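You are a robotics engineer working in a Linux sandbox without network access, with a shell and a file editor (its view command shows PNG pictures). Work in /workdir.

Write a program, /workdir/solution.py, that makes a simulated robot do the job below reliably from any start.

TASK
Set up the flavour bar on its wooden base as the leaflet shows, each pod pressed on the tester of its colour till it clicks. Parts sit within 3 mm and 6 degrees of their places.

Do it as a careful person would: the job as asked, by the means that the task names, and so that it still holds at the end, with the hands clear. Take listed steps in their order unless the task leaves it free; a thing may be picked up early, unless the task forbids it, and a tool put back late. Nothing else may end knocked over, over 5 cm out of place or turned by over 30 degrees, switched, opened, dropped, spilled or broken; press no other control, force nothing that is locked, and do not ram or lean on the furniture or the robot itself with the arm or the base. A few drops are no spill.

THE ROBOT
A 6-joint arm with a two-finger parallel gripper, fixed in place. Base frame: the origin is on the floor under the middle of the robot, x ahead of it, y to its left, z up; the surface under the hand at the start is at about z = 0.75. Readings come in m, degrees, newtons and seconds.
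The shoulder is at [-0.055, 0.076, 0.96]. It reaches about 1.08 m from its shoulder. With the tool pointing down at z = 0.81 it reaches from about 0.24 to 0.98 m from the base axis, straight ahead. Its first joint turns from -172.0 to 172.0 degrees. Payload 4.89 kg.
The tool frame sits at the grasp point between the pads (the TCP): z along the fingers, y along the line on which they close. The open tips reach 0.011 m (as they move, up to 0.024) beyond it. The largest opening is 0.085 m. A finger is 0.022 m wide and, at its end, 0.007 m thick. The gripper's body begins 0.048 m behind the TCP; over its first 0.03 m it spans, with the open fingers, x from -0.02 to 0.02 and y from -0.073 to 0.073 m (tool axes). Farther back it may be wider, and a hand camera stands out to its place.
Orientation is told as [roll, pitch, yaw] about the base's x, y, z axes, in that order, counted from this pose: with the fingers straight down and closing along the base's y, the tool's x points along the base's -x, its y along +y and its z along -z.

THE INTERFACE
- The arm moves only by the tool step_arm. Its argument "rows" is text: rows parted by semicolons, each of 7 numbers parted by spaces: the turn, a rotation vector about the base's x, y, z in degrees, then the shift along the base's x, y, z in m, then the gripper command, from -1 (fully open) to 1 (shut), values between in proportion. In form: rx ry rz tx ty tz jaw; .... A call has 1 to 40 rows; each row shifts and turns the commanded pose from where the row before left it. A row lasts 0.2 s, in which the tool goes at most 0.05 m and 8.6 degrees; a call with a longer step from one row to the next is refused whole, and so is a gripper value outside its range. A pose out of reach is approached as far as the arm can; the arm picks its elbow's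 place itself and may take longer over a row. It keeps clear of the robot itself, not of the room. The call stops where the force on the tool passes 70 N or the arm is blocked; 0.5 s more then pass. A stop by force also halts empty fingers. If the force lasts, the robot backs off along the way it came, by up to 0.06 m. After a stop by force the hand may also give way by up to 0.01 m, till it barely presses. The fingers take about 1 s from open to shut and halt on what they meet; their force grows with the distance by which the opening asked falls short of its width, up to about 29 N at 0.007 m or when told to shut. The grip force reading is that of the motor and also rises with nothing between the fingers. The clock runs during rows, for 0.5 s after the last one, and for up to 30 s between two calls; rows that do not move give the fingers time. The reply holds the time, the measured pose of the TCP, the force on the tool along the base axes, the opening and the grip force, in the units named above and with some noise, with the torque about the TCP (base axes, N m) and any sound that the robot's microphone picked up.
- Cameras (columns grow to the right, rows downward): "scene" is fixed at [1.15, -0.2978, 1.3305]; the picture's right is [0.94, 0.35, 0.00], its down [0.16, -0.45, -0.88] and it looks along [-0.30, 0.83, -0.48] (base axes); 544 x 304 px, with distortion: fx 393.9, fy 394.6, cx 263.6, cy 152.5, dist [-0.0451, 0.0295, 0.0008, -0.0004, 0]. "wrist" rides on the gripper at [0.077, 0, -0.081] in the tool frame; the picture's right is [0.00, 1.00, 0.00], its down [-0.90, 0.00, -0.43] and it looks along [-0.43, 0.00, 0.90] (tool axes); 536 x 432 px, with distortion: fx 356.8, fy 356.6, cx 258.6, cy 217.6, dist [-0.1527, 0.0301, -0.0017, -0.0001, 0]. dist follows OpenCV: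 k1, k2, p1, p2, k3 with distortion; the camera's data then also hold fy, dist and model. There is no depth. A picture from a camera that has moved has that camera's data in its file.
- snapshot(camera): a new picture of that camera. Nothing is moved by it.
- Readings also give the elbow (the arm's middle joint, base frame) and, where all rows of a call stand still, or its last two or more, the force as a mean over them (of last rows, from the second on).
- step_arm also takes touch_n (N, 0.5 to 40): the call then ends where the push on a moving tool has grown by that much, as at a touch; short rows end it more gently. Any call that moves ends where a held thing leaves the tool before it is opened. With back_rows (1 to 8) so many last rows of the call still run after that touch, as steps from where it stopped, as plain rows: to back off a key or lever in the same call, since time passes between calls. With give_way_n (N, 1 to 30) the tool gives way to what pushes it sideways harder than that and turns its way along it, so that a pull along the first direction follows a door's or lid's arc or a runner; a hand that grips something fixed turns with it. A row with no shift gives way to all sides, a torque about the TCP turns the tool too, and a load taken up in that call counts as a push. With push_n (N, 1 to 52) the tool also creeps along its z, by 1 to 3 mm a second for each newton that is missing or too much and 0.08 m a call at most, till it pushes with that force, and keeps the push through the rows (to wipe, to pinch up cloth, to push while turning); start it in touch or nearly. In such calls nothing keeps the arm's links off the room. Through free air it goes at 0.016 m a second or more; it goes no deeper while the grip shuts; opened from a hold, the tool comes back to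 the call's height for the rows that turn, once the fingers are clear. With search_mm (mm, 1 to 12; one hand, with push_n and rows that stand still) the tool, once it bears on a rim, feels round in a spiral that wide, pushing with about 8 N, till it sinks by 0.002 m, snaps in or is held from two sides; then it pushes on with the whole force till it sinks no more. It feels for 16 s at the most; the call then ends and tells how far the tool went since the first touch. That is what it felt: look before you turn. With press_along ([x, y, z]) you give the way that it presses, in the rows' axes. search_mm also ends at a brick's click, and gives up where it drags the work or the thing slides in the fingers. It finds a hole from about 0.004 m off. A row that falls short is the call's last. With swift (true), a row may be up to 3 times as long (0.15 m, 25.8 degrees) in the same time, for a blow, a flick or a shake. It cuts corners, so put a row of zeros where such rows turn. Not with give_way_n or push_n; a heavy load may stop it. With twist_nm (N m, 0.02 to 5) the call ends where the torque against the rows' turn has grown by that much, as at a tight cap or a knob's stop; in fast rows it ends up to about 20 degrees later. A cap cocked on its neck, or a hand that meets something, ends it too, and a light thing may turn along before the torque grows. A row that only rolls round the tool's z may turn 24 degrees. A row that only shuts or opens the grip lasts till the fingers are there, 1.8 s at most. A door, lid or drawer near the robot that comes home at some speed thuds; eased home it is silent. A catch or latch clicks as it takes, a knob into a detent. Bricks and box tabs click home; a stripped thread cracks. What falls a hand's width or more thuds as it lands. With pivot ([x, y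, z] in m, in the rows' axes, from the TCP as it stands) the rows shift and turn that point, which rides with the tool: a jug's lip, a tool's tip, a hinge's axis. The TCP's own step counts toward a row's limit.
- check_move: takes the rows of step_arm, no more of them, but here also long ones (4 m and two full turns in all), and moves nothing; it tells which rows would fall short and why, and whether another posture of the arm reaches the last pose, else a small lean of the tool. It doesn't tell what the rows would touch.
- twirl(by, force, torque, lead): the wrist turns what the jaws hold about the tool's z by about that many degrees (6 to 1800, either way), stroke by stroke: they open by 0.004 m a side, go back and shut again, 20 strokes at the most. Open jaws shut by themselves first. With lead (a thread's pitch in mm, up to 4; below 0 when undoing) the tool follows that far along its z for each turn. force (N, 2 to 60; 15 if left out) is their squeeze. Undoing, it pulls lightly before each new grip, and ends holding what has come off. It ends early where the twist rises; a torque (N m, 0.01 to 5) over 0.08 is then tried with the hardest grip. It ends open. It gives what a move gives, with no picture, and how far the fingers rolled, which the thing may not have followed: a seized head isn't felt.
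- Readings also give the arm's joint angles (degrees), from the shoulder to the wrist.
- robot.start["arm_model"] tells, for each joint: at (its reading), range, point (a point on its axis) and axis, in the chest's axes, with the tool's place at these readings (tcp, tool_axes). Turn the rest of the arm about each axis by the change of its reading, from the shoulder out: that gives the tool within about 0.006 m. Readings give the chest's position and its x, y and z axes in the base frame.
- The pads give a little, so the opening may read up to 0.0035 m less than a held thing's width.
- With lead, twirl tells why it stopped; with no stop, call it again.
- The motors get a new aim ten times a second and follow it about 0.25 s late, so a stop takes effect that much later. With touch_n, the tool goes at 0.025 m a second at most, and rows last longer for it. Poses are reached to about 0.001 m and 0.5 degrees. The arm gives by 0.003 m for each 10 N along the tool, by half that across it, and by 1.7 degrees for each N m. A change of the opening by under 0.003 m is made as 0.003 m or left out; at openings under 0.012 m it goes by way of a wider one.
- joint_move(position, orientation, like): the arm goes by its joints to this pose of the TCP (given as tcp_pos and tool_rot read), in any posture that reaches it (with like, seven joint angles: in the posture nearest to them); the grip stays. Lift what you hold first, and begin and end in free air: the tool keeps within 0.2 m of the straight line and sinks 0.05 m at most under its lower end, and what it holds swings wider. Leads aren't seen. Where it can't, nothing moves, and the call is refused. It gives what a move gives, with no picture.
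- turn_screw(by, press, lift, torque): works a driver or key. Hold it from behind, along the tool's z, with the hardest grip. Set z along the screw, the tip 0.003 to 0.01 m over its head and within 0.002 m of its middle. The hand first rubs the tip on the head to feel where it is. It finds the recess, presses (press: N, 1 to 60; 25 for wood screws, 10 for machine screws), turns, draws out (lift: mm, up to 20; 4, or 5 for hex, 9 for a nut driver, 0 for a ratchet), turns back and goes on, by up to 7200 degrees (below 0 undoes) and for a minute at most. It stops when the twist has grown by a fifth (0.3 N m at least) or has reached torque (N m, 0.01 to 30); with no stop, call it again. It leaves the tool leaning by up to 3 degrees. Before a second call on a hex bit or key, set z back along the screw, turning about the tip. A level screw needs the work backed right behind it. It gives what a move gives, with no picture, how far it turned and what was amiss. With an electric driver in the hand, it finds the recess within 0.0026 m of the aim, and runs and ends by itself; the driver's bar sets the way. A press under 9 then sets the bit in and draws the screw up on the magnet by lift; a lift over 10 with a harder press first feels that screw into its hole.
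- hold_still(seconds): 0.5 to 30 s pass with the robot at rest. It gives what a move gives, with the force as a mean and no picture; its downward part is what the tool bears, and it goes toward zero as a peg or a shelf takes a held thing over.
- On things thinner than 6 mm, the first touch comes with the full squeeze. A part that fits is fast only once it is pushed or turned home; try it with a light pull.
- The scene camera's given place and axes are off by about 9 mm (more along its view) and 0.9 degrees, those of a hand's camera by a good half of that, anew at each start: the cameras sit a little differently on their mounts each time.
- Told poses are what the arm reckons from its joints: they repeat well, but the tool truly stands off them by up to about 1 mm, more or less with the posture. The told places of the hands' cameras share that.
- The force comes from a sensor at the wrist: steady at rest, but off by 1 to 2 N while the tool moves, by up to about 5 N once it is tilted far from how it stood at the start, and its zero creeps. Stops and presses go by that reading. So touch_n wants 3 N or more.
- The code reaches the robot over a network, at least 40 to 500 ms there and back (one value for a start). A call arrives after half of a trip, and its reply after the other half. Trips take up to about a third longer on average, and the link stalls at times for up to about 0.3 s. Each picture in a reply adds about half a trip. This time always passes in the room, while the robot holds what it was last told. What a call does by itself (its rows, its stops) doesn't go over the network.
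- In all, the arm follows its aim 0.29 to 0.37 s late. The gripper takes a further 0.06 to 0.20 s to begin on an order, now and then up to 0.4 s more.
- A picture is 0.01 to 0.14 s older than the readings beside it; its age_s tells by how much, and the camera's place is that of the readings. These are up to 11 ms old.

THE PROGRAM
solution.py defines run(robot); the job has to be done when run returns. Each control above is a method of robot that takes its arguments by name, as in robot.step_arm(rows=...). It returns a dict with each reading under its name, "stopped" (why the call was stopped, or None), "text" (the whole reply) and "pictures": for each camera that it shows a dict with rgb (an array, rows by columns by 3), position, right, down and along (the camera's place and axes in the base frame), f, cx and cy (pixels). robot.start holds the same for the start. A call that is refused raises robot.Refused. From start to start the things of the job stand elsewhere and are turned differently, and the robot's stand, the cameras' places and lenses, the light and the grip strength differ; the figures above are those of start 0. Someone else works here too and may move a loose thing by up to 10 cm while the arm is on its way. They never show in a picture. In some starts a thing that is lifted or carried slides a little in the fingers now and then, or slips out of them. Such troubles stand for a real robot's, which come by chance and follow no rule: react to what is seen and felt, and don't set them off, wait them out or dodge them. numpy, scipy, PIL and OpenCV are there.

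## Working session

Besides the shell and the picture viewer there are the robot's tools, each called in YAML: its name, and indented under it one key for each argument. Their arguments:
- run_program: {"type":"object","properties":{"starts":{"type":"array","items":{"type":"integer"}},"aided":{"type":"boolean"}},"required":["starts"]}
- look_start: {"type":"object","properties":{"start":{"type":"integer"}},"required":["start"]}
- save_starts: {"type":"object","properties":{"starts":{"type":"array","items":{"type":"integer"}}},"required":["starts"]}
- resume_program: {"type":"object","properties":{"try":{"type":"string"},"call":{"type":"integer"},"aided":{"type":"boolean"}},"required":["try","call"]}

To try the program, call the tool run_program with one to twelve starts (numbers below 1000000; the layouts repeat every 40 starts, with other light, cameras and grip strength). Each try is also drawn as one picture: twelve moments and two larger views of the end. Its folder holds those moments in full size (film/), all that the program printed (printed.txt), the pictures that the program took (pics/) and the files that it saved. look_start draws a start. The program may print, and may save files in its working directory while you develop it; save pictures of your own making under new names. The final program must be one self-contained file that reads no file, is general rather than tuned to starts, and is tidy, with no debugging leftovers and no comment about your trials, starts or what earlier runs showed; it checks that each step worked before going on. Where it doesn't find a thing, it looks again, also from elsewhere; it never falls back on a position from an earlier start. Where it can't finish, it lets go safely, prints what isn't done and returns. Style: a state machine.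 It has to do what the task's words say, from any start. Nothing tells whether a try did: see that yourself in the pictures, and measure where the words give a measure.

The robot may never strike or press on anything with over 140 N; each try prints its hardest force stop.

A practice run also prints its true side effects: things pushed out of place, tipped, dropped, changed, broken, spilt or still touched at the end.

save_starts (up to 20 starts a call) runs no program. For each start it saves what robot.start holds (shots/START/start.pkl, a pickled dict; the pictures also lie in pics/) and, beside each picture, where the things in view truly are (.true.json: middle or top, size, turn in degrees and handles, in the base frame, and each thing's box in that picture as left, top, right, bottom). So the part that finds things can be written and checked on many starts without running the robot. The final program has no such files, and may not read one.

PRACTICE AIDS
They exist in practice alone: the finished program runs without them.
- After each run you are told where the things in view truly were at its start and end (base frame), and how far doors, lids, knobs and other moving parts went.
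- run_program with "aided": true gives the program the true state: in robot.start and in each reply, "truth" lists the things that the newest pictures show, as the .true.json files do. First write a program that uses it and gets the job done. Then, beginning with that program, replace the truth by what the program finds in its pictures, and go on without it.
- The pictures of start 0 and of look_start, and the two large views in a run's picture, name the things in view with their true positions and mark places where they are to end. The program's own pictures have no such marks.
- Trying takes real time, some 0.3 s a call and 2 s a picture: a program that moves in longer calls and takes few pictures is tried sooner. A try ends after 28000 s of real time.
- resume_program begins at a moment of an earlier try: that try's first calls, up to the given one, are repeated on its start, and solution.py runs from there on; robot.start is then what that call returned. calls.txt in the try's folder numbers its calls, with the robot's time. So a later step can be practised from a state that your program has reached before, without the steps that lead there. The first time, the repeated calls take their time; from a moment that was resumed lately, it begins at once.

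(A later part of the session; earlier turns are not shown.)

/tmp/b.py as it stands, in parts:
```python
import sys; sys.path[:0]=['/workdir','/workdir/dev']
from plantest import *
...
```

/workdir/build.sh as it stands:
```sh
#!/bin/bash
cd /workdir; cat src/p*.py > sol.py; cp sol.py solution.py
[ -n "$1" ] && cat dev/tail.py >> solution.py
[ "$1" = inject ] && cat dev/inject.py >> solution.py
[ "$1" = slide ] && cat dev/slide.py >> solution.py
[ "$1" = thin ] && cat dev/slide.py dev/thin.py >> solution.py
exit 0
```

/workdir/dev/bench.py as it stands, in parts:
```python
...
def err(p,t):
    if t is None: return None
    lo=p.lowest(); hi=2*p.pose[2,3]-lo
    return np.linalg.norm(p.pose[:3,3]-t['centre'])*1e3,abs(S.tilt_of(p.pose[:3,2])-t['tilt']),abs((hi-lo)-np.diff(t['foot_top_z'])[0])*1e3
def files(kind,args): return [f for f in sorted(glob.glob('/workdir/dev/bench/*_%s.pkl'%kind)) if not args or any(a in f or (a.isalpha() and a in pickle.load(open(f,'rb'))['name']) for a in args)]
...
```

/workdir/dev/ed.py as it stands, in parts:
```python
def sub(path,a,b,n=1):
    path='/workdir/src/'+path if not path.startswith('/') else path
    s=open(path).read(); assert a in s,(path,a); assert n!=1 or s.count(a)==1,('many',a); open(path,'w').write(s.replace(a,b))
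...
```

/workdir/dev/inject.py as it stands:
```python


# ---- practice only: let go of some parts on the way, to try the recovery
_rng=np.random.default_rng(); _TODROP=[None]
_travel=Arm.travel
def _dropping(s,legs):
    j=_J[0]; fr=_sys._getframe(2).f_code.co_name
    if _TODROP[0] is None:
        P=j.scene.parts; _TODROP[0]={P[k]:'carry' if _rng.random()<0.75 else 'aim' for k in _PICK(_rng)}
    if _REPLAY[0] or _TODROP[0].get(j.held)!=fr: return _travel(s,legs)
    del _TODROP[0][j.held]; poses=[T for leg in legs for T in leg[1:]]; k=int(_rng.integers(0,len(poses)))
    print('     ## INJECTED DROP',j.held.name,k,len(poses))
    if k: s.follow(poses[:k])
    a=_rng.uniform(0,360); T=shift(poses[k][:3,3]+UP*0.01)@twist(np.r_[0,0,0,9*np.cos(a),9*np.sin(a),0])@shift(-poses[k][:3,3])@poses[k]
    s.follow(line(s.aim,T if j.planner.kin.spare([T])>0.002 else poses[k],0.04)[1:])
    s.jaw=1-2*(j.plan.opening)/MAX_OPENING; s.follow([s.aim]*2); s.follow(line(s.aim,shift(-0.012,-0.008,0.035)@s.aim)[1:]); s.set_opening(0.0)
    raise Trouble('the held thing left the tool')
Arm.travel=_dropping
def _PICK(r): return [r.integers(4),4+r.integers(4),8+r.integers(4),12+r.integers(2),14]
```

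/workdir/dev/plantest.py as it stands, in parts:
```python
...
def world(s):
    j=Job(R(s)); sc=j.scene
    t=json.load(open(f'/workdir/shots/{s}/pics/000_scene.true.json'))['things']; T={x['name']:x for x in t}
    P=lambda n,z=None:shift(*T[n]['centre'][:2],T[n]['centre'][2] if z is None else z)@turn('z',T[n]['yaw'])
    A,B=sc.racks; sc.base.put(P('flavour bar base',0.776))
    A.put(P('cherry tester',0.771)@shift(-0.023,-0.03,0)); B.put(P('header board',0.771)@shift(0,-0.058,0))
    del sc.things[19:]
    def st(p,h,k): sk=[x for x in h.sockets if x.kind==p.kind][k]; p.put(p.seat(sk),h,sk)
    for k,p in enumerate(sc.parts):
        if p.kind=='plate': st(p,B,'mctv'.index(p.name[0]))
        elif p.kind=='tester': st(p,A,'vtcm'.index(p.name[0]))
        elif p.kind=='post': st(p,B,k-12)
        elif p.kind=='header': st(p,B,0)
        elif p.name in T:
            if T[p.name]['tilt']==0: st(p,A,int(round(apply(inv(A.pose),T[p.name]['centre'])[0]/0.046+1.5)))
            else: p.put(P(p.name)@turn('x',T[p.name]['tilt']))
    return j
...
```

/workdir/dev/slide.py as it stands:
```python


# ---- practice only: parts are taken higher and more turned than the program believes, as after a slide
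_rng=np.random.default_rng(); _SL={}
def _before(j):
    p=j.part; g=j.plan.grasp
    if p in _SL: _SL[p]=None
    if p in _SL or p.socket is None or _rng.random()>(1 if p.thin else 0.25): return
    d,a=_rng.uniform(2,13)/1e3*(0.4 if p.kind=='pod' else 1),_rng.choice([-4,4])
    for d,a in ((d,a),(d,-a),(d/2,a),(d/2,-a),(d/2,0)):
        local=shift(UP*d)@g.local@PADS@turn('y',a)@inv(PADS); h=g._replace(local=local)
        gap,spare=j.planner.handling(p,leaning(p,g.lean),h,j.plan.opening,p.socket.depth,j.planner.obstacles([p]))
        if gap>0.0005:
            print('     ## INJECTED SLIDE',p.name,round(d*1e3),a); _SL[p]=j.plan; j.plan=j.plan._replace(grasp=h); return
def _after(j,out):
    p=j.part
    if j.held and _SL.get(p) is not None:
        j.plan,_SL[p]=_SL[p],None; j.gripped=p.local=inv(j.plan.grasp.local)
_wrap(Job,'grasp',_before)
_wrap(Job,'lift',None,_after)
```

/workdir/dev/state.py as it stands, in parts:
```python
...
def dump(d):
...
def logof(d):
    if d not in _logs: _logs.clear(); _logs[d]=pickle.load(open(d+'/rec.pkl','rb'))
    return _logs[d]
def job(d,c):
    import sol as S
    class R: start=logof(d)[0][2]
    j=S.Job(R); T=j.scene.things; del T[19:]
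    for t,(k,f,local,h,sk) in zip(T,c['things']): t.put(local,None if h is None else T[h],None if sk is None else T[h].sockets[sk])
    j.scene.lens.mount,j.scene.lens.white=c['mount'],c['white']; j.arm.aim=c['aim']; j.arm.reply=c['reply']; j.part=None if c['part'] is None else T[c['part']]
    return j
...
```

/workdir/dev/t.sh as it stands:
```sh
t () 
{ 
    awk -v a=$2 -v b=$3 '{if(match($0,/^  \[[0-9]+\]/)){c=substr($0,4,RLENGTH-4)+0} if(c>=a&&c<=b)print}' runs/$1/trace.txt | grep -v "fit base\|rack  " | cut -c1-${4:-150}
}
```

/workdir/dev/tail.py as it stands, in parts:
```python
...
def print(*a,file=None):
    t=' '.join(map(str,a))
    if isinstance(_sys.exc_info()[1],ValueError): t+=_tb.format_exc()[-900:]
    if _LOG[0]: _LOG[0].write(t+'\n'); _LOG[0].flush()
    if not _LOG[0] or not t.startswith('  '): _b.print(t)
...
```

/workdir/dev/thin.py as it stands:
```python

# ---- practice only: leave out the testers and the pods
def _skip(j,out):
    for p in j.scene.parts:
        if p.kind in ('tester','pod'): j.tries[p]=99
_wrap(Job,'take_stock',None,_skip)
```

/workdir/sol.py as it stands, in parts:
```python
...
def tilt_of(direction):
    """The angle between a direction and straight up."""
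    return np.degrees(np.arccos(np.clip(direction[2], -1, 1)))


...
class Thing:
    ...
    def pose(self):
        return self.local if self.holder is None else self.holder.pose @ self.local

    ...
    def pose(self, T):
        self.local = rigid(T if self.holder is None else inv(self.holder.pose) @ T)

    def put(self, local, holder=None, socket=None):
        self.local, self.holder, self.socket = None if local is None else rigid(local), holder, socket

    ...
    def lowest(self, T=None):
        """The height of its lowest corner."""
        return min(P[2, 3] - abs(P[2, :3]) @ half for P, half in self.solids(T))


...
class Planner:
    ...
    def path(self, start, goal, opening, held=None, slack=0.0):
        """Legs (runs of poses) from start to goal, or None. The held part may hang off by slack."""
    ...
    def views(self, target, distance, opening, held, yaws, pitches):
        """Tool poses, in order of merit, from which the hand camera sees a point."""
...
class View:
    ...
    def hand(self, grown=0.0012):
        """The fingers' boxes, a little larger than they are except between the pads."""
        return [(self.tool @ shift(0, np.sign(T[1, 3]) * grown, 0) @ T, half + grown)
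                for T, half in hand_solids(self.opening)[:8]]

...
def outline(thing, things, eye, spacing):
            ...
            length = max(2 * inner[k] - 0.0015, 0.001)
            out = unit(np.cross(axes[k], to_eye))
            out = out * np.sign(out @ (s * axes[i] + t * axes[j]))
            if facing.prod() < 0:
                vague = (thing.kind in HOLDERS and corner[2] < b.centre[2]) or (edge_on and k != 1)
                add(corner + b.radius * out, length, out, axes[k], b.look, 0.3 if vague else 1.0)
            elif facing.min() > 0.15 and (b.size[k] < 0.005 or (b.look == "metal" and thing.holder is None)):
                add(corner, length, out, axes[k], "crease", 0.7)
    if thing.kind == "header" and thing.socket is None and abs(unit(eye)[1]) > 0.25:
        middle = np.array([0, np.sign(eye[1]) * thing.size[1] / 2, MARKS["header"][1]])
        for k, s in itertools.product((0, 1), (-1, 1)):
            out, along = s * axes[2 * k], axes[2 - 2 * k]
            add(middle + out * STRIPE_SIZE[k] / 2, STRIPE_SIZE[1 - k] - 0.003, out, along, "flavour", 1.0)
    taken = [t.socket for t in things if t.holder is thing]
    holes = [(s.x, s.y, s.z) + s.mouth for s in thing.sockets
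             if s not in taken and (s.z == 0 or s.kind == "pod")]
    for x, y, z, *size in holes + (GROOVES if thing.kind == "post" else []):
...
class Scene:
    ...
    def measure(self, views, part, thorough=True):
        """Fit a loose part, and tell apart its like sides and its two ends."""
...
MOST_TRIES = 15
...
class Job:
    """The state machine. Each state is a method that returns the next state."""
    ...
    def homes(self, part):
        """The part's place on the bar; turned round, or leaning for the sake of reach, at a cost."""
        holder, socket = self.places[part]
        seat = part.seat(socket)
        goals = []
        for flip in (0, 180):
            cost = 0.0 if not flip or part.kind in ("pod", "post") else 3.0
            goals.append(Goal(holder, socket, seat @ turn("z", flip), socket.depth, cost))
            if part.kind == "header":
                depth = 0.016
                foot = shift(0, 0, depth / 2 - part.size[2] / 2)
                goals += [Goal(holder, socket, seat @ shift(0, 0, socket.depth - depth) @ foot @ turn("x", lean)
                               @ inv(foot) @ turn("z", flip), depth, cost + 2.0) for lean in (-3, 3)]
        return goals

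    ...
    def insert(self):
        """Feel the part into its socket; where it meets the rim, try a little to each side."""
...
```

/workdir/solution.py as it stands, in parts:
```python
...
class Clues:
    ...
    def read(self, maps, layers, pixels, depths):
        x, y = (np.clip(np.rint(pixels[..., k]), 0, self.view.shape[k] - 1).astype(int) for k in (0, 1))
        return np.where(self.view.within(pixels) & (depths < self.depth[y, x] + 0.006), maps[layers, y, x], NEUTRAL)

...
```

```bash
cd /workdir; export OMP_NUM_THREADS=1; cat > /tmp/e.py <<'EOF'
import sys; sys.path.insert(0,'/workdir/dev')
from ed import *
sub('p6_job.py','''            cost = 0.0 if not flip or part.kind in ("pod", "post") else 3.0
''','''            cost = 3.0 if flip and part.socket and part.kind not in ("pod", "post") else 0.0
''')
EOF
python /tmp/e.py; cat > dev/hdrop.py <<'EOF'

def _PICK(r): return [14]
MOST_SECONDS=900
_init=Job.__init__
def _init2(s,r):
    _init(s,r)
    for p in s.scene.parts[:12]: s.tries[p]=MOST_TRIES
Job.__init__=_init2
EOF
./build.sh;  python /tmp/b.py 25 27 8 39 33 6; cat > /tmp/a.py <<'EOF'
import sys; sys.path[:0]=['/workdir','/workdir/dev']
from state import *
import sol as S,time
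np.set_printoptions(suppress=True,precision=1,linewidth=200)
if len(sys.argv)>1: S.STRIPE_SIZE=(0.0031,0.0031) if 0 else S.STRIPE_SIZE
for run in map(int,sys.argv[1:]):
    d='runs/028_start%d'%run; log=logof(d)
    for c in [c for c in dump(d) if c['state']=='inspect' and c['part']==18][:4]:
        j=job(d,c); p=j.part; V=views(j,d,c['call'],3); j.scene.hand.put(V[-1].tool)
        h=[x for v in V for x in v.truth if x['name']=='header board']
        if not h or len(V)<3: continue
        h=h[0]; P=p.pose; out=''
        for stripe in (1,0):
            S.USE_STRIPE=stripe; p.pose=P
            r,e=j.scene.measure(V[:2],p); r,e=j.scene.measure(V,p); lo=p.lowest()
            out+=' | %.2f err %s tilt %.1f'%(r.score,p.pose[:3,:3].T@(np.array(h['centre'])-p.pose[:3,3])*1e3,S.tilt_of(p.pose[:3,2]))
        print(run,c['call'],'tilt',h['tilt'],h['foot_top_z'],out,flush=True)
EOF
sed -i 's/if thing.kind == "header" and thing.socket is None and abs(unit(eye)\[1\]) > 0.25:/if globals().get("USE_STRIPE",1) and thing.kind == "header" and thing.socket is None and abs(unit(eye)[1]) > 0.25:/' sol.py; (python /tmp/a.py 33 38 10 > /tmp/a0.txt 2>&1 & python /tmp/a.py 12 35 17 27 > /tmp/a1.txt 2>&1; wait); cat /tmp/a0.txt /tmp/a1.txt
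```

```text
25 3s T0/0(15) P0/0(9) H65/0(3)
27 3s T0/0(15) P0/0(9) H65/0(3)
8 7s T0/0(16) P14/14(10) H67/25(4)
39 11s T0/0(26) P45/45(20) R68/29(8) H45/45(11)
33 3s T0/0(15) P0/0(9) H67/25(3)
6 3s T0/0(15) P0/0(9) H65/10(3)
33 640 tilt 89 [0.771, 0.781]  | 0.75 err [-0.2  0.7  0.8] tilt 88.3 | 0.86 err [-0.1  0.6  0.8] tilt 88.3
33 662 tilt 90 [0.75, 0.754]  | 0.76 err [-0.1 -0.7 -0.4] tilt 91.3 | 0.88 err [-0.  -1.1 -0. ] tilt 90.3
33 705 tilt 90 [0.754, 0.776]  | 0.32 err [ 88.3 -91.4   1.5] tilt 91.8 | 0.43 err [-88.7 -91.5   8.1] tilt 88.1
38 637 tilt 92 [0.771, 0.783]  | 0.81 err [-1.4 -0.6 -0. ] tilt 92.5 | 0.93 err [-1.4 -0.4 -0.1] tilt 92.2
38 659 tilt 90 [0.75, 0.754]  | 0.82 err [-0.9 -1.3 -1.7] tilt 91.5 | 0.94 err [-0.9 -0.4 -1.2] tilt 89.5
38 705 tilt 90 [0.758, 0.928]  | 0.71 err [14.3 -1.  -2. ] tilt 89.9 | 0.59 err [13.4 -3.9 -2.8] tilt 91.3
38 718 tilt 90 [0.758, 0.928]  | 0.67 err [-13.5   1.1  -2. ] tilt 90.2 | 0.57 err [12.8  4.3 12.6] tilt 90.5
10 570 tilt 88 [0.753, 0.778]  | 0.76 err [-1.   0.7 -0.6] tilt 87.4 | 0.92 err [-1.2  0.1 -0.9] tilt 90.6
10 686 tilt 88 [0.753, 0.778]  | 0.73 err [-1.2  0.5 -0.6] tilt 87.7 | 0.81 err [-0.4 11.5 -3.9] tilt 89.9
10 830 tilt 88 [0.753, 0.778]  | 0.69 err [-0.1 10.5 -2.7] tilt 89.2 | 0.88 err [-0.1 10.4 -3. ] tilt 89.5
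12 618 tilt 67 [0.752, 0.786]  | 0.77 err [-0.3  0.4  1.6] tilt 66.0 | 0.87 err [0.1 0.9 1.6] tilt 63.2
12 641 tilt 90 [0.771, 0.775]  | 0.83 err [ 0.  -0.6  1.8] tilt 90.4 | 0.96 err [ 0.1 -0.6  1.6] tilt 90.9
12 663 tilt 90 [0.75, 0.754]  | 0.82 err [-0.5  0.1  1.5] tilt 90.4 | 0.93 err [-0.5 -0.1  1.3] tilt 90.5
12 684 tilt 90 [0.75, 0.754]  | 0.83 err [ 0.2 -0.1  1. ] tilt 90.3 | 0.94 err [ 0.3 -0.1  0.8] tilt 90.7
35 668 tilt 82 [0.753, 0.79]  | 0.70 err [-0.1  0.3  0.3] tilt 82.2 | 0.75 err [-0.1 -0.1  0.2] tilt 81.8
35 690 tilt 90 [0.75, 0.754]  | 0.83 err [-0.5 -0.1  0.6] tilt 90.3 | 0.91 err [-0.3  1.2  0.6] tilt 89.8
35 703 tilt 90 [0.75, 0.754]  | 0.81 err [-0.4  0.3  0.7] tilt 90.3 | 0.91 err [-0.2  0.5  0.7] tilt 90.2
35 716 tilt 90 [0.75, 0.754]  | 0.80 err [-0.4  0.1  0.6] tilt 90.3 | 0.94 err [-0.3 -0.2  0.4] tilt 90.3
17 550 tilt 85 [0.771, 0.783]  | 0.76 err [ 0.1 -0.1  1.7] tilt 85.5 | 0.89 err [0.3 0.3 1.6] tilt 84.9
17 562 tilt 85 [0.771, 0.783]  | 0.79 err [0.3 0.2 1.7] tilt 85.5 | 0.92 err [0.3 0.4 1.5] tilt 85.8
17 574 tilt 85 [0.771, 0.783]  | 0.79 err [0.3 0.2 1.6] tilt 85.5 | 0.91 err [0.3 0.3 1.5] tilt 85.4
17 576 tilt 85 [0.771, 0.783]  | 0.79 err [0.3 0.2 1.6] tilt 85.5 | 0.91 err [0.3 0.3 1.5] tilt 85.4
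27 1038 tilt 71 [0.751, 0.779]  | 0.78 err [0.5 1.9 0.7] tilt 69.0 | 0.91 err [0.6 2.1 0.8] tilt 67.0
27 1061 tilt 63 [0.752, 0.784]  | 0.76 err [-0.2 -2.6  0.1] tilt 59.5 | 0.86 err [-0.3 -2.4  0. ] tilt 59.0
27 1084 tilt 90 [0.771, 0.775]  | 0.77 err [-0.5 -0.8  0.6] tilt 90.4 | 0.88 err [-0.6 -0.4  0.4] tilt 90.1
27 1106 tilt 90 [0.75, 0.754]  | 0.79 err [-0.6 -1.   0.9] tilt 90.4 | 0.90 err [-0.7 -1.   1. ] tilt 89.5
```

```bash
cd /workdir; ./build.sh inject; cat dev/hdrop.py >> solution.py; python -c "import ast;ast.parse(open('solution.py').read())"
```

```text
(no output)
```

run_program:
  starts: [8,10,12,17,21,25,27,33,35,38]
  aided: true

```text
start 8: the program ran to its end; ended at 259 s after 119 calls; force stops 0; side effects: none; picture: runs/030_start8/film.png
truly, at the start (base frame, m): flavour bar base middle [0.718, 0.558, 0.765], turned -36.0 degrees; tobacco plate middle [0.857, 0.309, 0.78], turned -50.0 degrees; tobacco tester middle [0.534, 0.741, 0.796], turned -45.0 degrees; menthol plate middle [0.799, 0.38, 0.78], turned -50.0 degrees; menthol tester middle [0.599, 0.676, 0.796], turned -45.0 degrees; vanilla plate middle [0.887, 0.274, 0.78], turned -50.0 degrees; vanilla tester middle [0.502, 0.774, 0.796], turned -45.0 degrees; cherry plate middle [0.828, 0.345, 0.78], turned -50.0 degrees; cherry tester middle [0.567, 0.709, 0.796], turned -45.0 degrees; grooved post middle [0.853, 0.394, 0.834], turned -50.0 degrees; grooved post middle [0.911, 0.325, 0.834], turned -50.0 degrees; header board middle [0.927, 0.397, 0.788], turned -50.0 degrees; tobacco pod middle [0.552, 0.629, 0.781], turned -45.0 degrees; menthol pod middle [0.519, 0.661, 0.781], turned -45.0 degrees; vanilla pod middle [0.49, 0.627, 0.756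], turned -148.0 degrees; cherry pod middle [0.549, 0.804, 0.759], turned -157.0 degrees
truly, at the end (base frame, m): flavour bar base middle [0.718, 0.558, 0.765], turned -36.0 degrees; tobacco plate middle [0.857, 0.309, 0.78], turned -50.0 degrees; tobacco tester middle [0.534, 0.741, 0.796], turned -45.0 degrees; menthol plate middle [0.798, 0.38, 0.78], turned -50.0 degrees; menthol tester middle [0.599, 0.676, 0.796], turned -45.0 degrees; vanilla plate middle [0.886, 0.273, 0.78], turned -50.0 degrees; vanilla tester middle [0.502, 0.774, 0.796], turned -45.0 degrees; cherry plate middle [0.828, 0.344, 0.78], turned -50.0 degrees; cherry tester middle [0.567, 0.709, 0.796], turned -45.0 degrees; grooved post middle [0.812, 0.538, 0.835], turned -36.0 degrees; grooved post middle [0.669, 0.641, 0.835], turned -36.0 degrees; header board middle [0.74, 0.59, 0.903], turned -36.0 degrees; tobacco pod middle [0.552, 0.629, 0.781], turned -45.0 degrees; menthol pod middle [0.519, 0.661, 0.781], turned -45.0 degrees; vanilla pod middle [0.49, 0.627, 0.756], turned -148.0 degrees; cherry pod middle [0.549, 0.804, 0.759], turned -157.0 degrees
header: the held thing left the tool
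Not done: tobacco plate, menthol plate, vanilla plate, cherry plate, tobacco tester, menthol tester, vanilla tester, cherry tester, tobacco pod, menthol pod, vanilla pod, cherry pod
calls 120 pics 36 cpu 31 clock 258.0

start 10: the program ran to its end; ended at 353 s after 163 calls; force stops 0; side effects: none; picture: runs/030_start10/film.png
truly, at the start (base frame, m): flavour bar base middle [0.72, 0.344, 0.764], turned -76.0 degrees; tobacco plate middle [0.928, 0.164, 0.78], turned -45.0 degrees; tobacco tester middle [0.605, 0.6, 0.796], turned -45.0 degrees; menthol plate middle [0.863, 0.229, 0.78], turned -45.0 degrees; menthol tester middle [0.67, 0.535, 0.796], turned -45.0 degrees; vanilla plate middle [0.96, 0.132, 0.78], turned -45.0 degrees; vanilla tester middle [0.573, 0.632, 0.796], turned -45.0 degrees; cherry plate middle [0.895, 0.197, 0.78], turned -45.0 degrees; cherry tester middle [0.638, 0.567, 0.796], turned -45.0 degrees; grooved post middle [0.916, 0.249, 0.834], turned -45.0 degrees; grooved post middle [0.979, 0.185, 0.834], turned -45.0 degrees; header board middle [0.989, 0.258, 0.788], turned -45.0 degrees; tobacco pod middle [0.623, 0.487, 0.781], turned -45.0 degrees; menthol pod middle [0.534, 0.507, 0.756], turned 140.0 degrees; vanilla pod middle [0.558, 0.552, 0.781], turned -45.0 degrees; cherry pod middle [0.729, 0.551, 0.759], turned 26.0 degrees
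truly, at the end (base frame, m): flavour bar base middle [0.72, 0.344, 0.764], turned -76.0 degrees; tobacco plate middle [0.928, 0.164, 0.78], turned -45.0 degrees; tobacco tester middle [0.605, 0.6, 0.796], turned -45.0 degrees; menthol plate middle [0.863, 0.229, 0.78], turned -45.0 degrees; menthol tester middle [0.67, 0.535, 0.796], turned -45.0 degrees; vanilla plate middle [0.96, 0.132, 0.78], turned -45.0 degrees; vanilla tester middle [0.573, 0.632, 0.796], turned -45.0 degrees; cherry plate middle [0.895, 0.197, 0.78], turned -45.0 degrees; cherry tester middle [0.638, 0.567, 0.796], turned -45.0 degrees; grooved post middle [0.736, 0.438, 0.836], turned -76.0 degrees; grooved post middle [0.778, 0.267, 0.833], turned -76.0 degrees; header board middle [0.757, 0.35, 0.902], turned 104.0 degrees; tobacco pod middle [0.623, 0.487, 0.781], turned -45.0 degrees; menthol pod middle [0.534, 0.507, 0.756], turned 140.0 degrees; vanilla pod middle [0.558, 0.552, 0.781], turned -45.0 degrees; cherry pod middle [0.729, 0.551, 0.759], turned 26.0 degrees
header: the held thing left the tool
Not done: tobacco plate, menthol plate, vanilla plate, cherry plate, tobacco tester, menthol tester, vanilla tester, cherry tester, tobacco pod, menthol pod, vanilla pod, cherry pod
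calls 164 pics 48 cpu 61 clock 352.2

start 12: the program ran to its end; ended at 419 s after 196 calls; force stops 0; side effects: none; picture: runs/030_start12/film.png
truly, at the start (base frame, m): flavour bar base middle [0.598, 0.423, 0.764], turned -153.0 degrees; tobacco plate middle [0.751, 0.199, 0.78], turned -45.0 degrees; tobacco tester middle [0.429, 0.635, 0.796], turned -45.0 degrees; menthol plate middle [0.686, 0.264, 0.78], turned -45.0 degrees; menthol tester middle [0.494, 0.57, 0.796], turned -45.0 degrees; vanilla plate middle [0.783, 0.167, 0.78], turned -45.0 degrees; vanilla tester middle [0.396, 0.668, 0.796], turned -45.0 degrees; cherry plate middle [0.718, 0.232, 0.78], turned -45.0 degrees; cherry tester middle [0.461, 0.602, 0.796], turned -45.0 degrees; grooved post middle [0.739, 0.284, 0.834], turned -45.0 degrees; grooved post middle [0.803, 0.22, 0.834], turned -45.0 degrees; header board middle [0.812, 0.293, 0.788], turned -45.0 degrees; tobacco pod middle [0.455, 0.466, 0.759], turned -153.0 degrees; menthol pod middle [0.5, 0.508, 0.759], turned -165.0 degrees; vanilla pod middle [0.381, 0.588, 0.781], turned -45.0 degrees; cherry pod middle [0.33, 0.672, 0.758], turned -164.0 degrees
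truly, at the end (base frame, m): flavour bar base middle [0.598, 0.423, 0.764], turned -153.0 degrees; tobacco plate middle [0.751, 0.199, 0.78], turned -45.0 degrees; tobacco tester middle [0.429, 0.635, 0.796], turned -45.0 degrees; menthol plate middle [0.686, 0.264, 0.78], turned -45.0 degrees; menthol tester middle [0.494, 0.57, 0.796], turned -45.0 degrees; vanilla plate middle [0.783, 0.167, 0.78], turned -45.0 degrees; vanilla tester middle [0.396, 0.668, 0.796], turned -45.0 degrees; cherry plate middle [0.718, 0.232, 0.78], turned -45.0 degrees; cherry tester middle [0.461, 0.602, 0.796], turned -45.0 degrees; grooved post middle [0.693, 0.429, 0.835], turned -153.0 degrees; grooved post middle [0.536, 0.349, 0.833], turned -153.0 degrees; header board middle [0.614, 0.389, 0.902], turned -153.0 degrees; tobacco pod middle [0.455, 0.466, 0.759], turned -153.0 degrees; menthol pod middle [0.5, 0.508, 0.759], turned -165.0 degrees; vanilla pod middle [0.381, 0.588, 0.781], turned -45.0 degrees; cherry pod middle [0.33, 0.672, 0.758], turned -164.0 degrees
header: the held thing left the tool
header: stopped in row 5: the held thing left the tool; the commanded pose is now the measured one
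Not done: tobacco plate, menthol plate, vanilla plate, cherry plate, tobacco tester, menthol tester, vanilla tester, cherry tester, tobacco pod, menthol pod, vanilla pod, cherry pod
calls 197 pics 56 cpu 84 clock 419.2

start 17: the program ran to its end; ended at 594 s after 257 calls; force stops 0; side effects: none; picture: runs/030_start17/film.png
truly, at the start (base frame, m): flavour bar base middle [0.488, 0.423, 0.764], turned 58.0 degrees; tobacco plate middle [0.721, 0.234, 0.78], turned -45.0 degrees; tobacco tester middle [0.399, 0.672, 0.796], turned -47.0 degrees; menthol plate middle [0.656, 0.299, 0.78], turned -45.0 degrees; menthol tester middle [0.461, 0.604, 0.796], turned -47.0 degrees; vanilla plate middle [0.754, 0.202, 0.78], turned -45.0 degrees; vanilla tester middle [0.368, 0.705, 0.796], turned -47.0 degrees; cherry plate middle [0.688, 0.266, 0.78], turned -45.0 degrees; cherry tester middle [0.43, 0.638, 0.796], turned -47.0 degrees; grooved post middle [0.709, 0.318, 0.834], turned -45.0 degrees; grooved post middle [0.773, 0.255, 0.834], turned -45.0 degrees; header board middle [0.782, 0.328, 0.788], turned -45.0 degrees; tobacco pod middle [0.412, 0.559, 0.781], turned -47.0 degrees; menthol pod middle [0.38, 0.525, 0.756], turned -142.0 degrees; vanilla pod middle [0.35, 0.626, 0.781], turned -47.0 degrees; cherry pod middle [0.307, 0.718, 0.758], turned 167.0 degrees
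truly, at the end (base frame, m): flavour bar base middle [0.488, 0.423, 0.764], turned 58.0 degrees; tobacco plate middle [0.721, 0.234, 0.78], turned -45.0 degrees; tobacco tester middle [0.399, 0.672, 0.796], turned -47.0 degrees; menthol plate middle [0.656, 0.299, 0.78], turned -45.0 degrees; menthol tester middle [0.461, 0.604, 0.796], turned -47.0 degrees; vanilla plate middle [0.754, 0.201, 0.78], turned -45.0 degrees; vanilla tester middle [0.368, 0.705, 0.796], turned -47.0 degrees; cherry plate middle [0.688, 0.266, 0.78], turned -45.0 degrees; cherry tester middle [0.43, 0.638, 0.796], turned -47.0 degrees; grooved post middle [0.408, 0.368, 0.833], turned -122.0 degrees; grooved post middle [0.502, 0.517, 0.835], turned -122.0 degrees; header board middle [0.461, 0.363, 0.777], turned 66.0 degrees; tobacco pod middle [0.412, 0.559, 0.781], turned -47.0 degrees; menthol pod middle [0.38, 0.525, 0.756], turned -142.0 degrees; vanilla pod middle [0.35, 0.626, 0.781], turned -47.0 degrees; cherry pod middle [0.307, 0.718, 0.758], turned 167.0 degrees
header: the held thing left the tool
header: a pose was out of reach
header: a pose was out of reach
header: a pose was out of reach
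header: a pose was out of reach
header: a pose was out of reach
header: a pose was out of reach
header: a pose was out of reach
header: a pose was out of reach
header: a pose was out of reach
header: a pose was out of reach
header: a pose was out of reach
header: a pose was out of reach
header: a pose was out of reach
header: a pose was out of reach
Not done: tobacco plate, menthol plate, vanilla plate, cherry plate, tobacco tester, menthol tester, vanilla tester, cherry tester, tobacco pod, menthol pod, vanilla pod, cherry pod, header
calls 258 pics 98 cpu 196 clock 594.2

start 21: the program ran to its end; ended at 400 s after 182 calls; force stops 0; side effects: none; picture: runs/030_start21/film.png
truly, at the start (base frame, m): flavour bar base middle [0.789, 0.469, 0.765], turned 130.0 degrees; tobacco plate middle [0.923, 0.228, 0.78], turned -49.0 degrees; tobacco tester middle [0.605, 0.671, 0.796], turned -45.0 degrees; menthol plate middle [0.863, 0.297, 0.78], turned -49.0 degrees; menthol tester middle [0.67, 0.606, 0.796], turned -45.0 degrees; vanilla plate middle [0.954, 0.194, 0.78], turned -49.0 degrees; vanilla tester middle [0.572, 0.703, 0.796], turned -45.0 degrees; cherry plate middle [0.893, 0.263, 0.78], turned -49.0 degrees; cherry tester middle [0.638, 0.638, 0.796], turned -45.0 degrees; grooved post middle [0.917, 0.313, 0.834], turned -49.0 degrees; grooved post middle [0.976, 0.245, 0.834], turned -49.0 degrees; header board middle [0.991, 0.318, 0.788], turned -49.0 degrees; tobacco pod middle [0.531, 0.589, 0.756], turned 45.0 degrees; menthol pod middle [0.594, 0.521, 0.756], turned -120.0 degrees; vanilla pod middle [0.558, 0.623, 0.781], turned -45.0 degrees; cherry pod middle [0.473, 0.636, 0.756], turned 103.0 degrees
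truly, at the end (base frame, m): flavour bar base middle [0.789, 0.469, 0.765], turned 130.0 degrees; tobacco plate middle [0.924, 0.228, 0.78], turned -49.0 degrees; tobacco tester middle [0.605, 0.671, 0.796], turned -45.0 degrees; menthol plate middle [0.865, 0.293, 0.785], turned -48.0 degrees; menthol tester middle [0.67, 0.606, 0.796], turned -45.0 degrees; vanilla plate middle [0.954, 0.193, 0.78], turned -49.0 degrees; vanilla tester middle [0.572, 0.703, 0.796], turned -45.0 degrees; cherry plate middle [0.894, 0.261, 0.781], turned -49.0 degrees; cherry tester middle [0.638, 0.638, 0.796], turned -45.0 degrees; grooved post middle [0.703, 0.512, 0.835], turned -50.0 degrees; grooved post middle [0.816, 0.377, 0.835], turned -50.0 degrees; header board middle [0.76, 0.445, 0.903], turned 130.0 degrees; tobacco pod middle [0.531, 0.589, 0.756], turned 45.0 degrees; menthol pod middle [0.594, 0.521, 0.756], turned -120.0 degrees; vanilla pod middle [0.558, 0.623, 0.781], turned -45.0 degrees; cherry pod middle [0.473, 0.636, 0.756], turned 103.0 degrees
header: the held thing left the tool
header: the fingers did not close on it
Not done: tobacco plate, menthol plate, vanilla plate, cherry plate, tobacco tester, menthol tester, vanilla tester, cherry tester, tobacco pod, menthol pod, vanilla pod, cherry pod
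calls 183 pics 60 cpu 91 clock 399.5

start 25: the program ran to its end; ended at 929 s after 394 calls; force stops 0; side effects: none; picture: runs/030_start25/film.png
truly, at the start (base frame, m): flavour bar base middle [0.781, 0.483, 0.765], turned -161.0 degrees; tobacco plate middle [0.928, 0.235, 0.78], turned -45.0 degrees; tobacco tester middle [0.605, 0.671, 0.796], turned -45.0 degrees; menthol plate middle [0.863, 0.3, 0.78], turned -45.0 degrees; menthol tester middle [0.67, 0.606, 0.796], turned -45.0 degrees; vanilla plate middle [0.96, 0.203, 0.78], turned -45.0 degrees; vanilla tester middle [0.572, 0.703, 0.796], turned -45.0 degrees; cherry plate middle [0.895, 0.268, 0.78], turned -45.0 degrees; cherry tester middle [0.638, 0.638, 0.796], turned -45.0 degrees; grooved post middle [0.916, 0.319, 0.834], turned -45.0 degrees; grooved post middle [0.979, 0.256, 0.834], turned -45.0 degrees; header board middle [0.989, 0.329, 0.788], turned -45.0 degrees; tobacco pod middle [0.628, 0.508, 0.759], turned 115.0 degrees; menthol pod middle [0.59, 0.591, 0.781], turned -45.0 degrees; vanilla pod middle [0.558, 0.623, 0.781], turned -45.0 degrees; cherry pod middle [0.527, 0.579, 0.756], turned 168.0 degrees
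truly, at the end (base frame, m): flavour bar base middle [0.781, 0.483, 0.765], turned -161.0 degrees; tobacco plate middle [0.927, 0.234, 0.78], turned -45.0 degrees; tobacco tester middle [0.605, 0.671, 0.796], turned -45.0 degrees; menthol plate middle [0.861, 0.299, 0.78], turned -45.0 degrees; menthol tester middle [0.67, 0.606, 0.796], turned -45.0 degrees; vanilla plate middle [0.96, 0.202, 0.78], turned -45.0 degrees; vanilla tester middle [0.572, 0.703, 0.796], turned -45.0 degrees; cherry plate middle [0.894, 0.267, 0.78], turned -45.0 degrees; cherry tester middle [0.638, 0.638, 0.796], turned -45.0 degrees; grooved post middle [0.711, 0.419, 0.835], turned 19.0 degrees; grooved post middle [0.877, 0.476, 0.835], turned 19.0 degrees; header board middle [0.793, 0.449, 0.915], turned -161.0 degrees; tobacco pod middle [0.628, 0.508, 0.759], turned 115.0 degrees; menthol pod middle [0.59, 0.591, 0.781], turned -45.0 degrees; vanilla pod middle [0.558, 0.623, 0.781], turned -45.0 degrees; cherry pod middle [0.527, 0.579, 0.756], turned 168.0 degrees
post: it does not go in
header: the held thing left the tool
header: the fingers did not close on it
header: stopped in row 11: the held thing left the tool; the commanded pose is now the measured one
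header: the fingers did not close on it
header: it is no longer where it was
Not done: tobacco plate, menthol plate, vanilla plate, cherry plate, tobacco tester, menthol tester, vanilla tester, cherry tester, tobacco pod, menthol pod, vanilla pod, cherry pod, header
calls 395 pics 112 cpu 195 clock 928.6

start 27: the program ran to its end; ended at 615 s after 280 calls; force stops 0; side effects: none; picture: runs/030_start27/film.png
truly, at the start (base frame, m): flavour bar base middle [0.673, 0.491, 0.764], turned -164.0 degrees; tobacco plate middle [0.855, 0.297, 0.78], turned -46.0 degrees; tobacco tester middle [0.52, 0.738, 0.796], turned -50.0 degrees; menthol plate middle [0.792, 0.363, 0.78], turned -46.0 degrees; menthol tester middle [0.579, 0.667, 0.796], turned -50.0 degrees; vanilla plate middle [0.887, 0.263, 0.78], turned -46.0 degrees; vanilla tester middle [0.49, 0.773, 0.796], turned -50.0 degrees; cherry plate middle [0.824, 0.33, 0.78], turned -46.0 degrees; cherry tester middle [0.549, 0.702, 0.796], turned -50.0 degrees; grooved post middle [0.845, 0.381, 0.834], turned -46.0 degrees; grooved post middle [0.907, 0.316, 0.834], turned -46.0 degrees; header board middle [0.919, 0.389, 0.788], turned -46.0 degrees; tobacco pod middle [0.612, 0.629, 0.759], turned 128.0 degrees; menthol pod middle [0.558, 0.573, 0.757], turned 132.0 degrees; vanilla pod middle [0.469, 0.695, 0.781], turned -50.0 degrees; cherry pod middle [0.512, 0.846, 0.758], turned -3.0 degrees
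truly, at the end (base frame, m): flavour bar base middle [0.673, 0.49, 0.764], turned -164.0 degrees; tobacco plate middle [0.855, 0.297, 0.78], turned -46.0 degrees; tobacco tester middle [0.52, 0.738, 0.796], turned -50.0 degrees; menthol plate middle [0.792, 0.363, 0.78], turned -46.0 degrees; menthol tester middle [0.579, 0.667, 0.796], turned -50.0 degrees; vanilla plate middle [0.887, 0.263, 0.78], turned -46.0 degrees; vanilla tester middle [0.49, 0.773, 0.796], turned -50.0 degrees; cherry plate middle [0.824, 0.33, 0.78], turned -46.0 degrees; cherry tester middle [0.549, 0.702, 0.796], turned -50.0 degrees; grooved post middle [0.767, 0.478, 0.835], turned 16.0 degrees; grooved post middle [0.598, 0.429, 0.833], turned 16.0 degrees; header board middle [0.681, 0.453, 0.902], turned -164.0 degrees; tobacco pod middle [0.612, 0.629, 0.759], turned 128.0 degrees; menthol pod middle [0.555, 0.577, 0.757], turned 129.0 degrees; vanilla pod middle [0.469, 0.695, 0.781], turned -50.0 degrees; cherry pod middle [0.512, 0.846, 0.758], turned -3.0 degrees
header: the held thing left the tool
header: it has slipped out of the fingers
header: the fingers did not close on it
Not done: tobacco plate, menthol plate, vanilla plate, cherry plate, tobacco tester, menthol tester, vanilla tester, cherry tester, tobacco pod, menthol pod, vanilla pod, cherry pod
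calls 281 pics 89 cpu 132 clock 614.6

start 33: the program ran to its end; ended at 515 s after 247 calls; force stops 0; side effects: none; picture: runs/030_start33/film.png
truly, at the start (base frame, m): flavour bar base middle [0.761, 0.482, 0.764], turned -132.0 degrees; tobacco plate middle [0.857, 0.305, 0.78], turned -45.0 degrees; tobacco tester middle [0.535, 0.741, 0.796], turned -45.0 degrees; menthol plate middle [0.792, 0.371, 0.78], turned -45.0 degrees; menthol tester middle [0.6, 0.676, 0.796], turned -45.0 degrees; vanilla plate middle [0.89, 0.273, 0.78], turned -45.0 degrees; vanilla tester middle [0.502, 0.774, 0.796], turned -45.0 degrees; cherry plate middle [0.824, 0.338, 0.78], turned -45.0 degrees; cherry tester middle [0.567, 0.709, 0.796], turned -45.0 degrees; grooved post middle [0.845, 0.39, 0.834], turned -45.0 degrees; grooved post middle [0.909, 0.326, 0.834], turned -45.0 degrees; header board middle [0.919, 0.4, 0.788], turned -45.0 degrees; tobacco pod middle [0.485, 0.622, 0.756], turned 172.0 degrees; menthol pod middle [0.597, 0.591, 0.759], turned -52.0 degrees; vanilla pod middle [0.487, 0.694, 0.781], turned -45.0 degrees; cherry pod middle [0.638, 0.715, 0.759], turned -73.0 degrees
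truly, at the end (base frame, m): flavour bar base middle [0.761, 0.482, 0.764], turned -132.0 degrees; tobacco plate middle [0.857, 0.306, 0.78], turned -45.0 degrees; tobacco tester middle [0.535, 0.741, 0.796], turned -45.0 degrees; menthol plate middle [0.791, 0.37, 0.78], turned -45.0 degrees; menthol tester middle [0.6, 0.676, 0.796], turned -45.0 degrees; vanilla plate middle [0.89, 0.273, 0.78], turned -45.0 degrees; vanilla tester middle [0.502, 0.774, 0.796], turned -45.0 degrees; cherry plate middle [0.824, 0.337, 0.78], turned -45.0 degrees; cherry tester middle [0.567, 0.709, 0.796], turned -45.0 degrees; grooved post middle [0.728, 0.391, 0.833], turned -132.0 degrees; grooved post middle [0.848, 0.521, 0.835], turned 48.0 degrees; header board middle [0.787, 0.455, 0.902], turned 48.0 degrees; tobacco pod middle [0.485, 0.622, 0.756], turned 172.0 degrees; menthol pod middle [0.597, 0.591, 0.759], turned -52.0 degrees; vanilla pod middle [0.487, 0.694, 0.781], turned -45.0 degrees; cherry pod middle [0.638, 0.715, 0.759], turned -73.0 degrees
post: it is not in its socket
post: it is not where it was seen
header: the held thing left the tool
Not done: tobacco plate, menthol plate, vanilla plate, cherry plate, tobacco tester, menthol tester, vanilla tester, cherry tester, tobacco pod, menthol pod, vanilla pod, cherry pod
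calls 248 pics 83 cpu 115 clock 514.4

start 35: the program ran to its end; ended at 272 s after 152 calls; force stops 0; side effects: none; picture: runs/030_start35/film.png
truly, at the start (base frame, m): flavour bar base middle [0.699, 0.293, 0.764], turned 59.0 degrees; tobacco plate middle [0.911, 0.141, 0.78], turned -43.0 degrees; tobacco tester middle [0.57, 0.564, 0.796], turned -45.0 degrees; menthol plate middle [0.844, 0.203, 0.78], turned -43.0 degrees; menthol tester middle [0.635, 0.499, 0.796], turned -45.0 degrees; vanilla plate middle [0.945, 0.11, 0.78], turned -43.0 degrees; vanilla tester middle [0.537, 0.597, 0.796], turned -45.0 degrees; cherry plate middle [0.877, 0.172, 0.78], turned -43.0 degrees; cherry tester middle [0.602, 0.532, 0.796], turned -45.0 degrees; grooved post middle [0.896, 0.224, 0.834], turned -43.0 degrees; grooved post middle [0.962, 0.163, 0.834], turned -43.0 degrees; header board middle [0.969, 0.237, 0.788], turned -43.0 degrees; tobacco pod middle [0.62, 0.43, 0.759], turned 135.0 degrees; menthol pod middle [0.667, 0.47, 0.759], turned -48.0 degrees; vanilla pod middle [0.523, 0.517, 0.781], turned -45.0 degrees; cherry pod middle [0.43, 0.545, 0.756], turned -141.0 degrees
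truly, at the end (base frame, m): flavour bar base middle [0.699, 0.293, 0.764], turned 59.0 degrees; tobacco plate middle [0.911, 0.141, 0.78], turned -43.0 degrees; tobacco tester middle [0.57, 0.564, 0.796], turned -45.0 degrees; menthol plate middle [0.843, 0.203, 0.78], turned -43.0 degrees; menthol tester middle [0.635, 0.499, 0.796], turned -45.0 degrees; vanilla plate middle [0.945, 0.109, 0.78], turned -43.0 degrees; vanilla tester middle [0.537, 0.597, 0.796], turned -45.0 degrees; cherry plate middle [0.877, 0.172, 0.78], turned -43.0 degrees; cherry tester middle [0.602, 0.532, 0.796], turned -45.0 degrees; grooved post middle [0.621, 0.236, 0.833], turned -120.0 degrees; grooved post middle [0.711, 0.387, 0.835], turned -121.0 degrees; header board middle [0.665, 0.31, 0.902], turned -121.0 degrees; tobacco pod middle [0.62, 0.43, 0.759], turned 135.0 degrees; menthol pod middle [0.667, 0.47, 0.759], turned -48.0 degrees; vanilla pod middle [0.523, 0.517, 0.781], turned -45.0 degrees; cherry pod middle [0.43, 0.545, 0.756], turned -141.0 degrees
header: the held thing left the tool
Not done: tobacco plate, menthol plate, vanilla plate, cherry plate, tobacco tester, menthol tester, vanilla tester, cherry tester, tobacco pod, menthol pod, vanilla pod, cherry pod
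calls 153 pics 42 cpu 25 clock 272.3

start 38: the program ran to its end; ended at 693 s after 320 calls; force stops 0; side effects: none; picture: runs/030_start38/film.png
truly, at the start (base frame, m): flavour bar base middle [0.805, 0.398, 0.765], turned 23.0 degrees; tobacco plate middle [0.928, 0.164, 0.78], turned -45.0 degrees; tobacco tester middle [0.605, 0.6, 0.796], turned -45.0 degrees; menthol plate middle [0.863, 0.229, 0.78], turned -45.0 degrees; menthol tester middle [0.67, 0.535, 0.796], turned -45.0 degrees; vanilla plate middle [0.96, 0.132, 0.78], turned -45.0 degrees; vanilla tester middle [0.573, 0.632, 0.796], turned -45.0 degrees; cherry plate middle [0.895, 0.197, 0.78], turned -45.0 degrees; cherry tester middle [0.638, 0.567, 0.796], turned -45.0 degrees; grooved post middle [0.916, 0.248, 0.834], turned -45.0 degrees; grooved post middle [0.979, 0.185, 0.834], turned -45.0 degrees; header board middle [0.989, 0.258, 0.788], turned -45.0 degrees; tobacco pod middle [0.711, 0.493, 0.759], turned 13.0 degrees; menthol pod middle [0.59, 0.52, 0.781], turned -45.0 degrees; vanilla pod middle [0.525, 0.515, 0.756], turned -174.0 degrees; cherry pod middle [0.59, 0.688, 0.759], turned 59.0 degrees
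truly, at the end (base frame, m): flavour bar base middle [0.805, 0.398, 0.765], turned 23.0 degrees; tobacco plate middle [0.928, 0.164, 0.78], turned -45.0 degrees; tobacco tester middle [0.605, 0.6, 0.796], turned -45.0 degrees; menthol plate middle [0.863, 0.229, 0.78], turned -45.0 degrees; menthol tester middle [0.67, 0.535, 0.796], turned -45.0 degrees; vanilla plate middle [0.96, 0.132, 0.78], turned -45.0 degrees; vanilla tester middle [0.573, 0.632, 0.796], turned -45.0 degrees; cherry plate middle [0.895, 0.197, 0.78], turned -45.0 degrees; cherry tester middle [0.638, 0.567, 0.796], turned -45.0 degrees; grooved post middle [0.871, 0.468, 0.835], turned 23.0 degrees; grooved post middle [0.71, 0.398, 0.835], turned -157.0 degrees; header board middle [0.791, 0.433, 0.903], turned 23.0 degrees; tobacco pod middle [0.711, 0.493, 0.759], turned 13.0 degrees; menthol pod middle [0.59, 0.52, 0.781], turned -45.0 degrees; vanilla pod middle [0.525, 0.515, 0.756], turned -174.0 degrees; cherry pod middle [0.59, 0.688, 0.759], turned 59.0 degrees
header: the held thing left the tool
header: the fingers did not close on it
header: there is no room on the table
header: there is no room on the table
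header: there is no room on the table
Not done: tobacco plate, menthol plate, vanilla plate, cherry plate, tobacco tester, menthol tester, vanilla tester, cherry tester, tobacco pod, menthol pod, vanilla pod, cherry pod
calls 321 pics 96 cpu 101 clock 692.4
```

```bash
cd /workdir; . dev/t.sh; grep -n "^post\|^header\|INJECT" runs/030_start33/trace.txt | head; t 030_start33 18 110 170 | grep -v "^       discover" | head -120
```

```text
74:post: it is not in its socket
126:post: it is not where it was seen
175:     ## INJECTED DROP header 4 43
178:header: the held thing left the tool
  [19] CHOOSE_GRASP post
       plan cost 1.8 w14 open26 tilt 20/21 lean 0.0 at [-4.3  0.  70.6] goal base flip
  [19] APPROACH post
       fit post           0.80 n72 [ 0.  -0.1  0.  -0.1  0.   0. ]
  [22] GRASP post
       feel 5.0 False left 0.8  F [-0.6, -0.5, -0.2]
       grip 14.0
  [25] LIFT post
  [27] CARRY post
       fit post           0.60 n58 [ 0.  -0.7  0.   0.1  0.  -0.1]
       fit post           0.74 n60 [-0.1 -0.8 -0.5  0.1  0.6 -0. ]
       fit post           0.70 n60 [-0.1 -0.8 -1.2  0.   0.5 -0. ]
       fit post           0.66 n64 [ 0.  -0.8 -0.1  0.   0.3 -0. ]
       fit post           0.62 n64 [-0.  -0.8 -0.3  0.1  0.4 -0. ]
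       fit post           0.61 n58 [-2.1 -0.6  0.5  0.1  1.3 -0.1]
  [29] AIM post
       feel 4.0 False left 0.6 short 30.3 of 19.0 F [0.4, -0.6, 0.0]
       fit post           0.47 n60 [ 0.3  0.   0.1 -0.   0.1  0. ]
       fit post           0.47 n60 [-0.1  0.  -1.6 -0.   0.6  0. ]
       fit post           0.51 n60 [-0.1  0.  -2.4 -0.   0.3 -0. ]
       fit post           0.50 n60 [ 0.   0.1 -0.3 -0.   0.6 -0. ]
       fit post           0.49 n58 [-0.   0.  -1.1 -0.   0.6 -0. ]
       fit post           0.44 n60 [ 0.2  0.  -2.3 -0.  -0.2  0. ]
  [32] INSERT post
       feel 4.0 True left 3.6 short -2.4 of 19.0 F [0.0, -0.1, 1.2]
  [34] RELEASE post
  [36] CHECK post
       fit post           0.49 n72 [ 0.1  0.2  3.1  0.2  0.3 -0.1]
       fit post           0.54 n70 [0.  0.1 0.  0.1 0.  0.2]
  [37] LOCATE post
       fit post           0.61 n64 [-0.1 -0.1 -2.3 -0.1 -0.3 -0.2]
       fit post           0.58 n64 [-0.   0.1 -0.1 -0.5 -1.7 -0.3]
  [39] PRESS post
       grip 0.0
       feel 4.0 True left 12.1  F [-0.2, -0.7, 1.3]
       push 8.0 moved [ 0.2 -0.1 -0.1] F [-1.2, -0.9, 7.7]
       feel 4.0 True left 12.2  F [-0.1, -0.4, 1.1]
  [46] CHECK post
       fit post           0.55 n52 [ 0.1 -0.   3.  -0.   0.5  0.3]
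       fit post           0.56 n52 [-0.   0.   0.1  0.   1.2  0.8]
  [47] LOCATE post
       fit post           0.00 n0 [0. 0. 0. 0. 0. 0.]
       fit post           0.00 n0 [0. 0. 0. 0. 0. 0.]
       fit post           0.52 n64 [-0.2 -0.  -3.  -0.1 -1.3  0. ]
       fit post           0.34 n64 [ 0.2 -0.3  0.  -1.   5.4  0.1]
       fit post           0.56 n64 [-0.1  0.3 -3.3 -0.9 -1.2 -0. ]
       fit post           0.60 n64 [ 0.   0.1 -0.  -1.5 -2.1  0.1]
post: it is not in its socket
  [53] RECOVER post
  [54] LOCATE post
       fit post           0.89 n66 [ 0.  -0.   0.   0.   0.  -0.1]
  [56] CHOOSE_GRASP post
       plan cost 0.0 w18 open30 tilt 0/1 lean 0.0 at [ 0.  0. 72.] goal base 
  [56] APPROACH post
       fit post           0.97 n70 [ 0.1  0.   0.   0.  -0.   0. ]
  [59] GRASP post
       feel 5.0 False left 0.8  F [0.7, -0.5, 0.6]
       grip 18.0
  [62] LIFT post
  [64] CARRY post
       fit post           0.93 n58 [-0.8 -0.3 -0.4 -0.2  0.5  0. ]
       fit post           0.92 n58 [-0.2 -0.2 -2.9 -0.2  0.4  0. ]
       fit post           0.94 n58 [-1.2 -0.4 -7.9 -0.2  0.7  0. ]
       fit post           0.70 n62 [-0.  -0.2 -1.5 -0.1 -1.2 -0. ]
       fit post           0.56 n64 [ 0.  -0.3 -0.1 -0.  -2.  -0. ]
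       fit post           0.89 n58 [ 0.5 -0.  -1.6 -0.   0.2  0. ]
  [66] AIM post
       feel 4.0 False left 0.6 short 29.5 of 19.0 F [0.3, -0.2, -0.1]
       fit post           0.99 n58 [-0.1 -0.1 -0.  -0.  -0.5 -0. ]
       fit post           0.99 n58 [-0.1 -0.  -2.2 -0.  -0.6 -0. ]
       fit post           0.70 n59 [ 0.1 -0.  -0.3 -0.  -1.6 -0. ]
       fit post           0.71 n56 [ 0.  -0.  -0.4 -0.  -0.6 -0. ]
       fit post           0.69 n56 [-0.7 -0.1 -5.6 -0.1 -0.4 -0. ]
       fit post           0.99 n58 [ 0.6 -0.  -0.7 -0.  -0.8  0. ]
  [69] INSERT post
       feel 4.0 True left 6.0 short -0.0 of 19.0 F [1.0, -0.4, 0.5]
  [71] RELEASE post
  [73] CHECK post
       fit post           0.97 n68 [ 0.2  0.   0.4  0.2 -0.1 -0.2]
  [74] JUDGE post
  [74] SEARCH post
       seek post False
       seek post False
       seek post True [961.8 331.6 814.3] up [-0.1 -6.6  7.5] None
  [92] INSPECT post
       measure post 2 views 0.41/0.89 [958.  335.4 820.5] up [-6.7  0.1  7.4]
       measure post 3 views 0.41/1.07 [961.2 335.6 816.7] up [-0.2  6.8  7.3]
       seek post True [1021.   288.8  819.3] up [-5.5 -0.1  8.4] None
       measure post 3 views 0.47/1.00 [1021.4  288.6  818.9] up [-5.5 -0.   8.4]
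post: it is not where it was seen
  [98] RECOVER post
  [99] SEARCH post
       seek post False
       seek post False
       seek post False
       seek post True [848.3 519.9 835. ] up [-0.1 -0.  10. ] base
```

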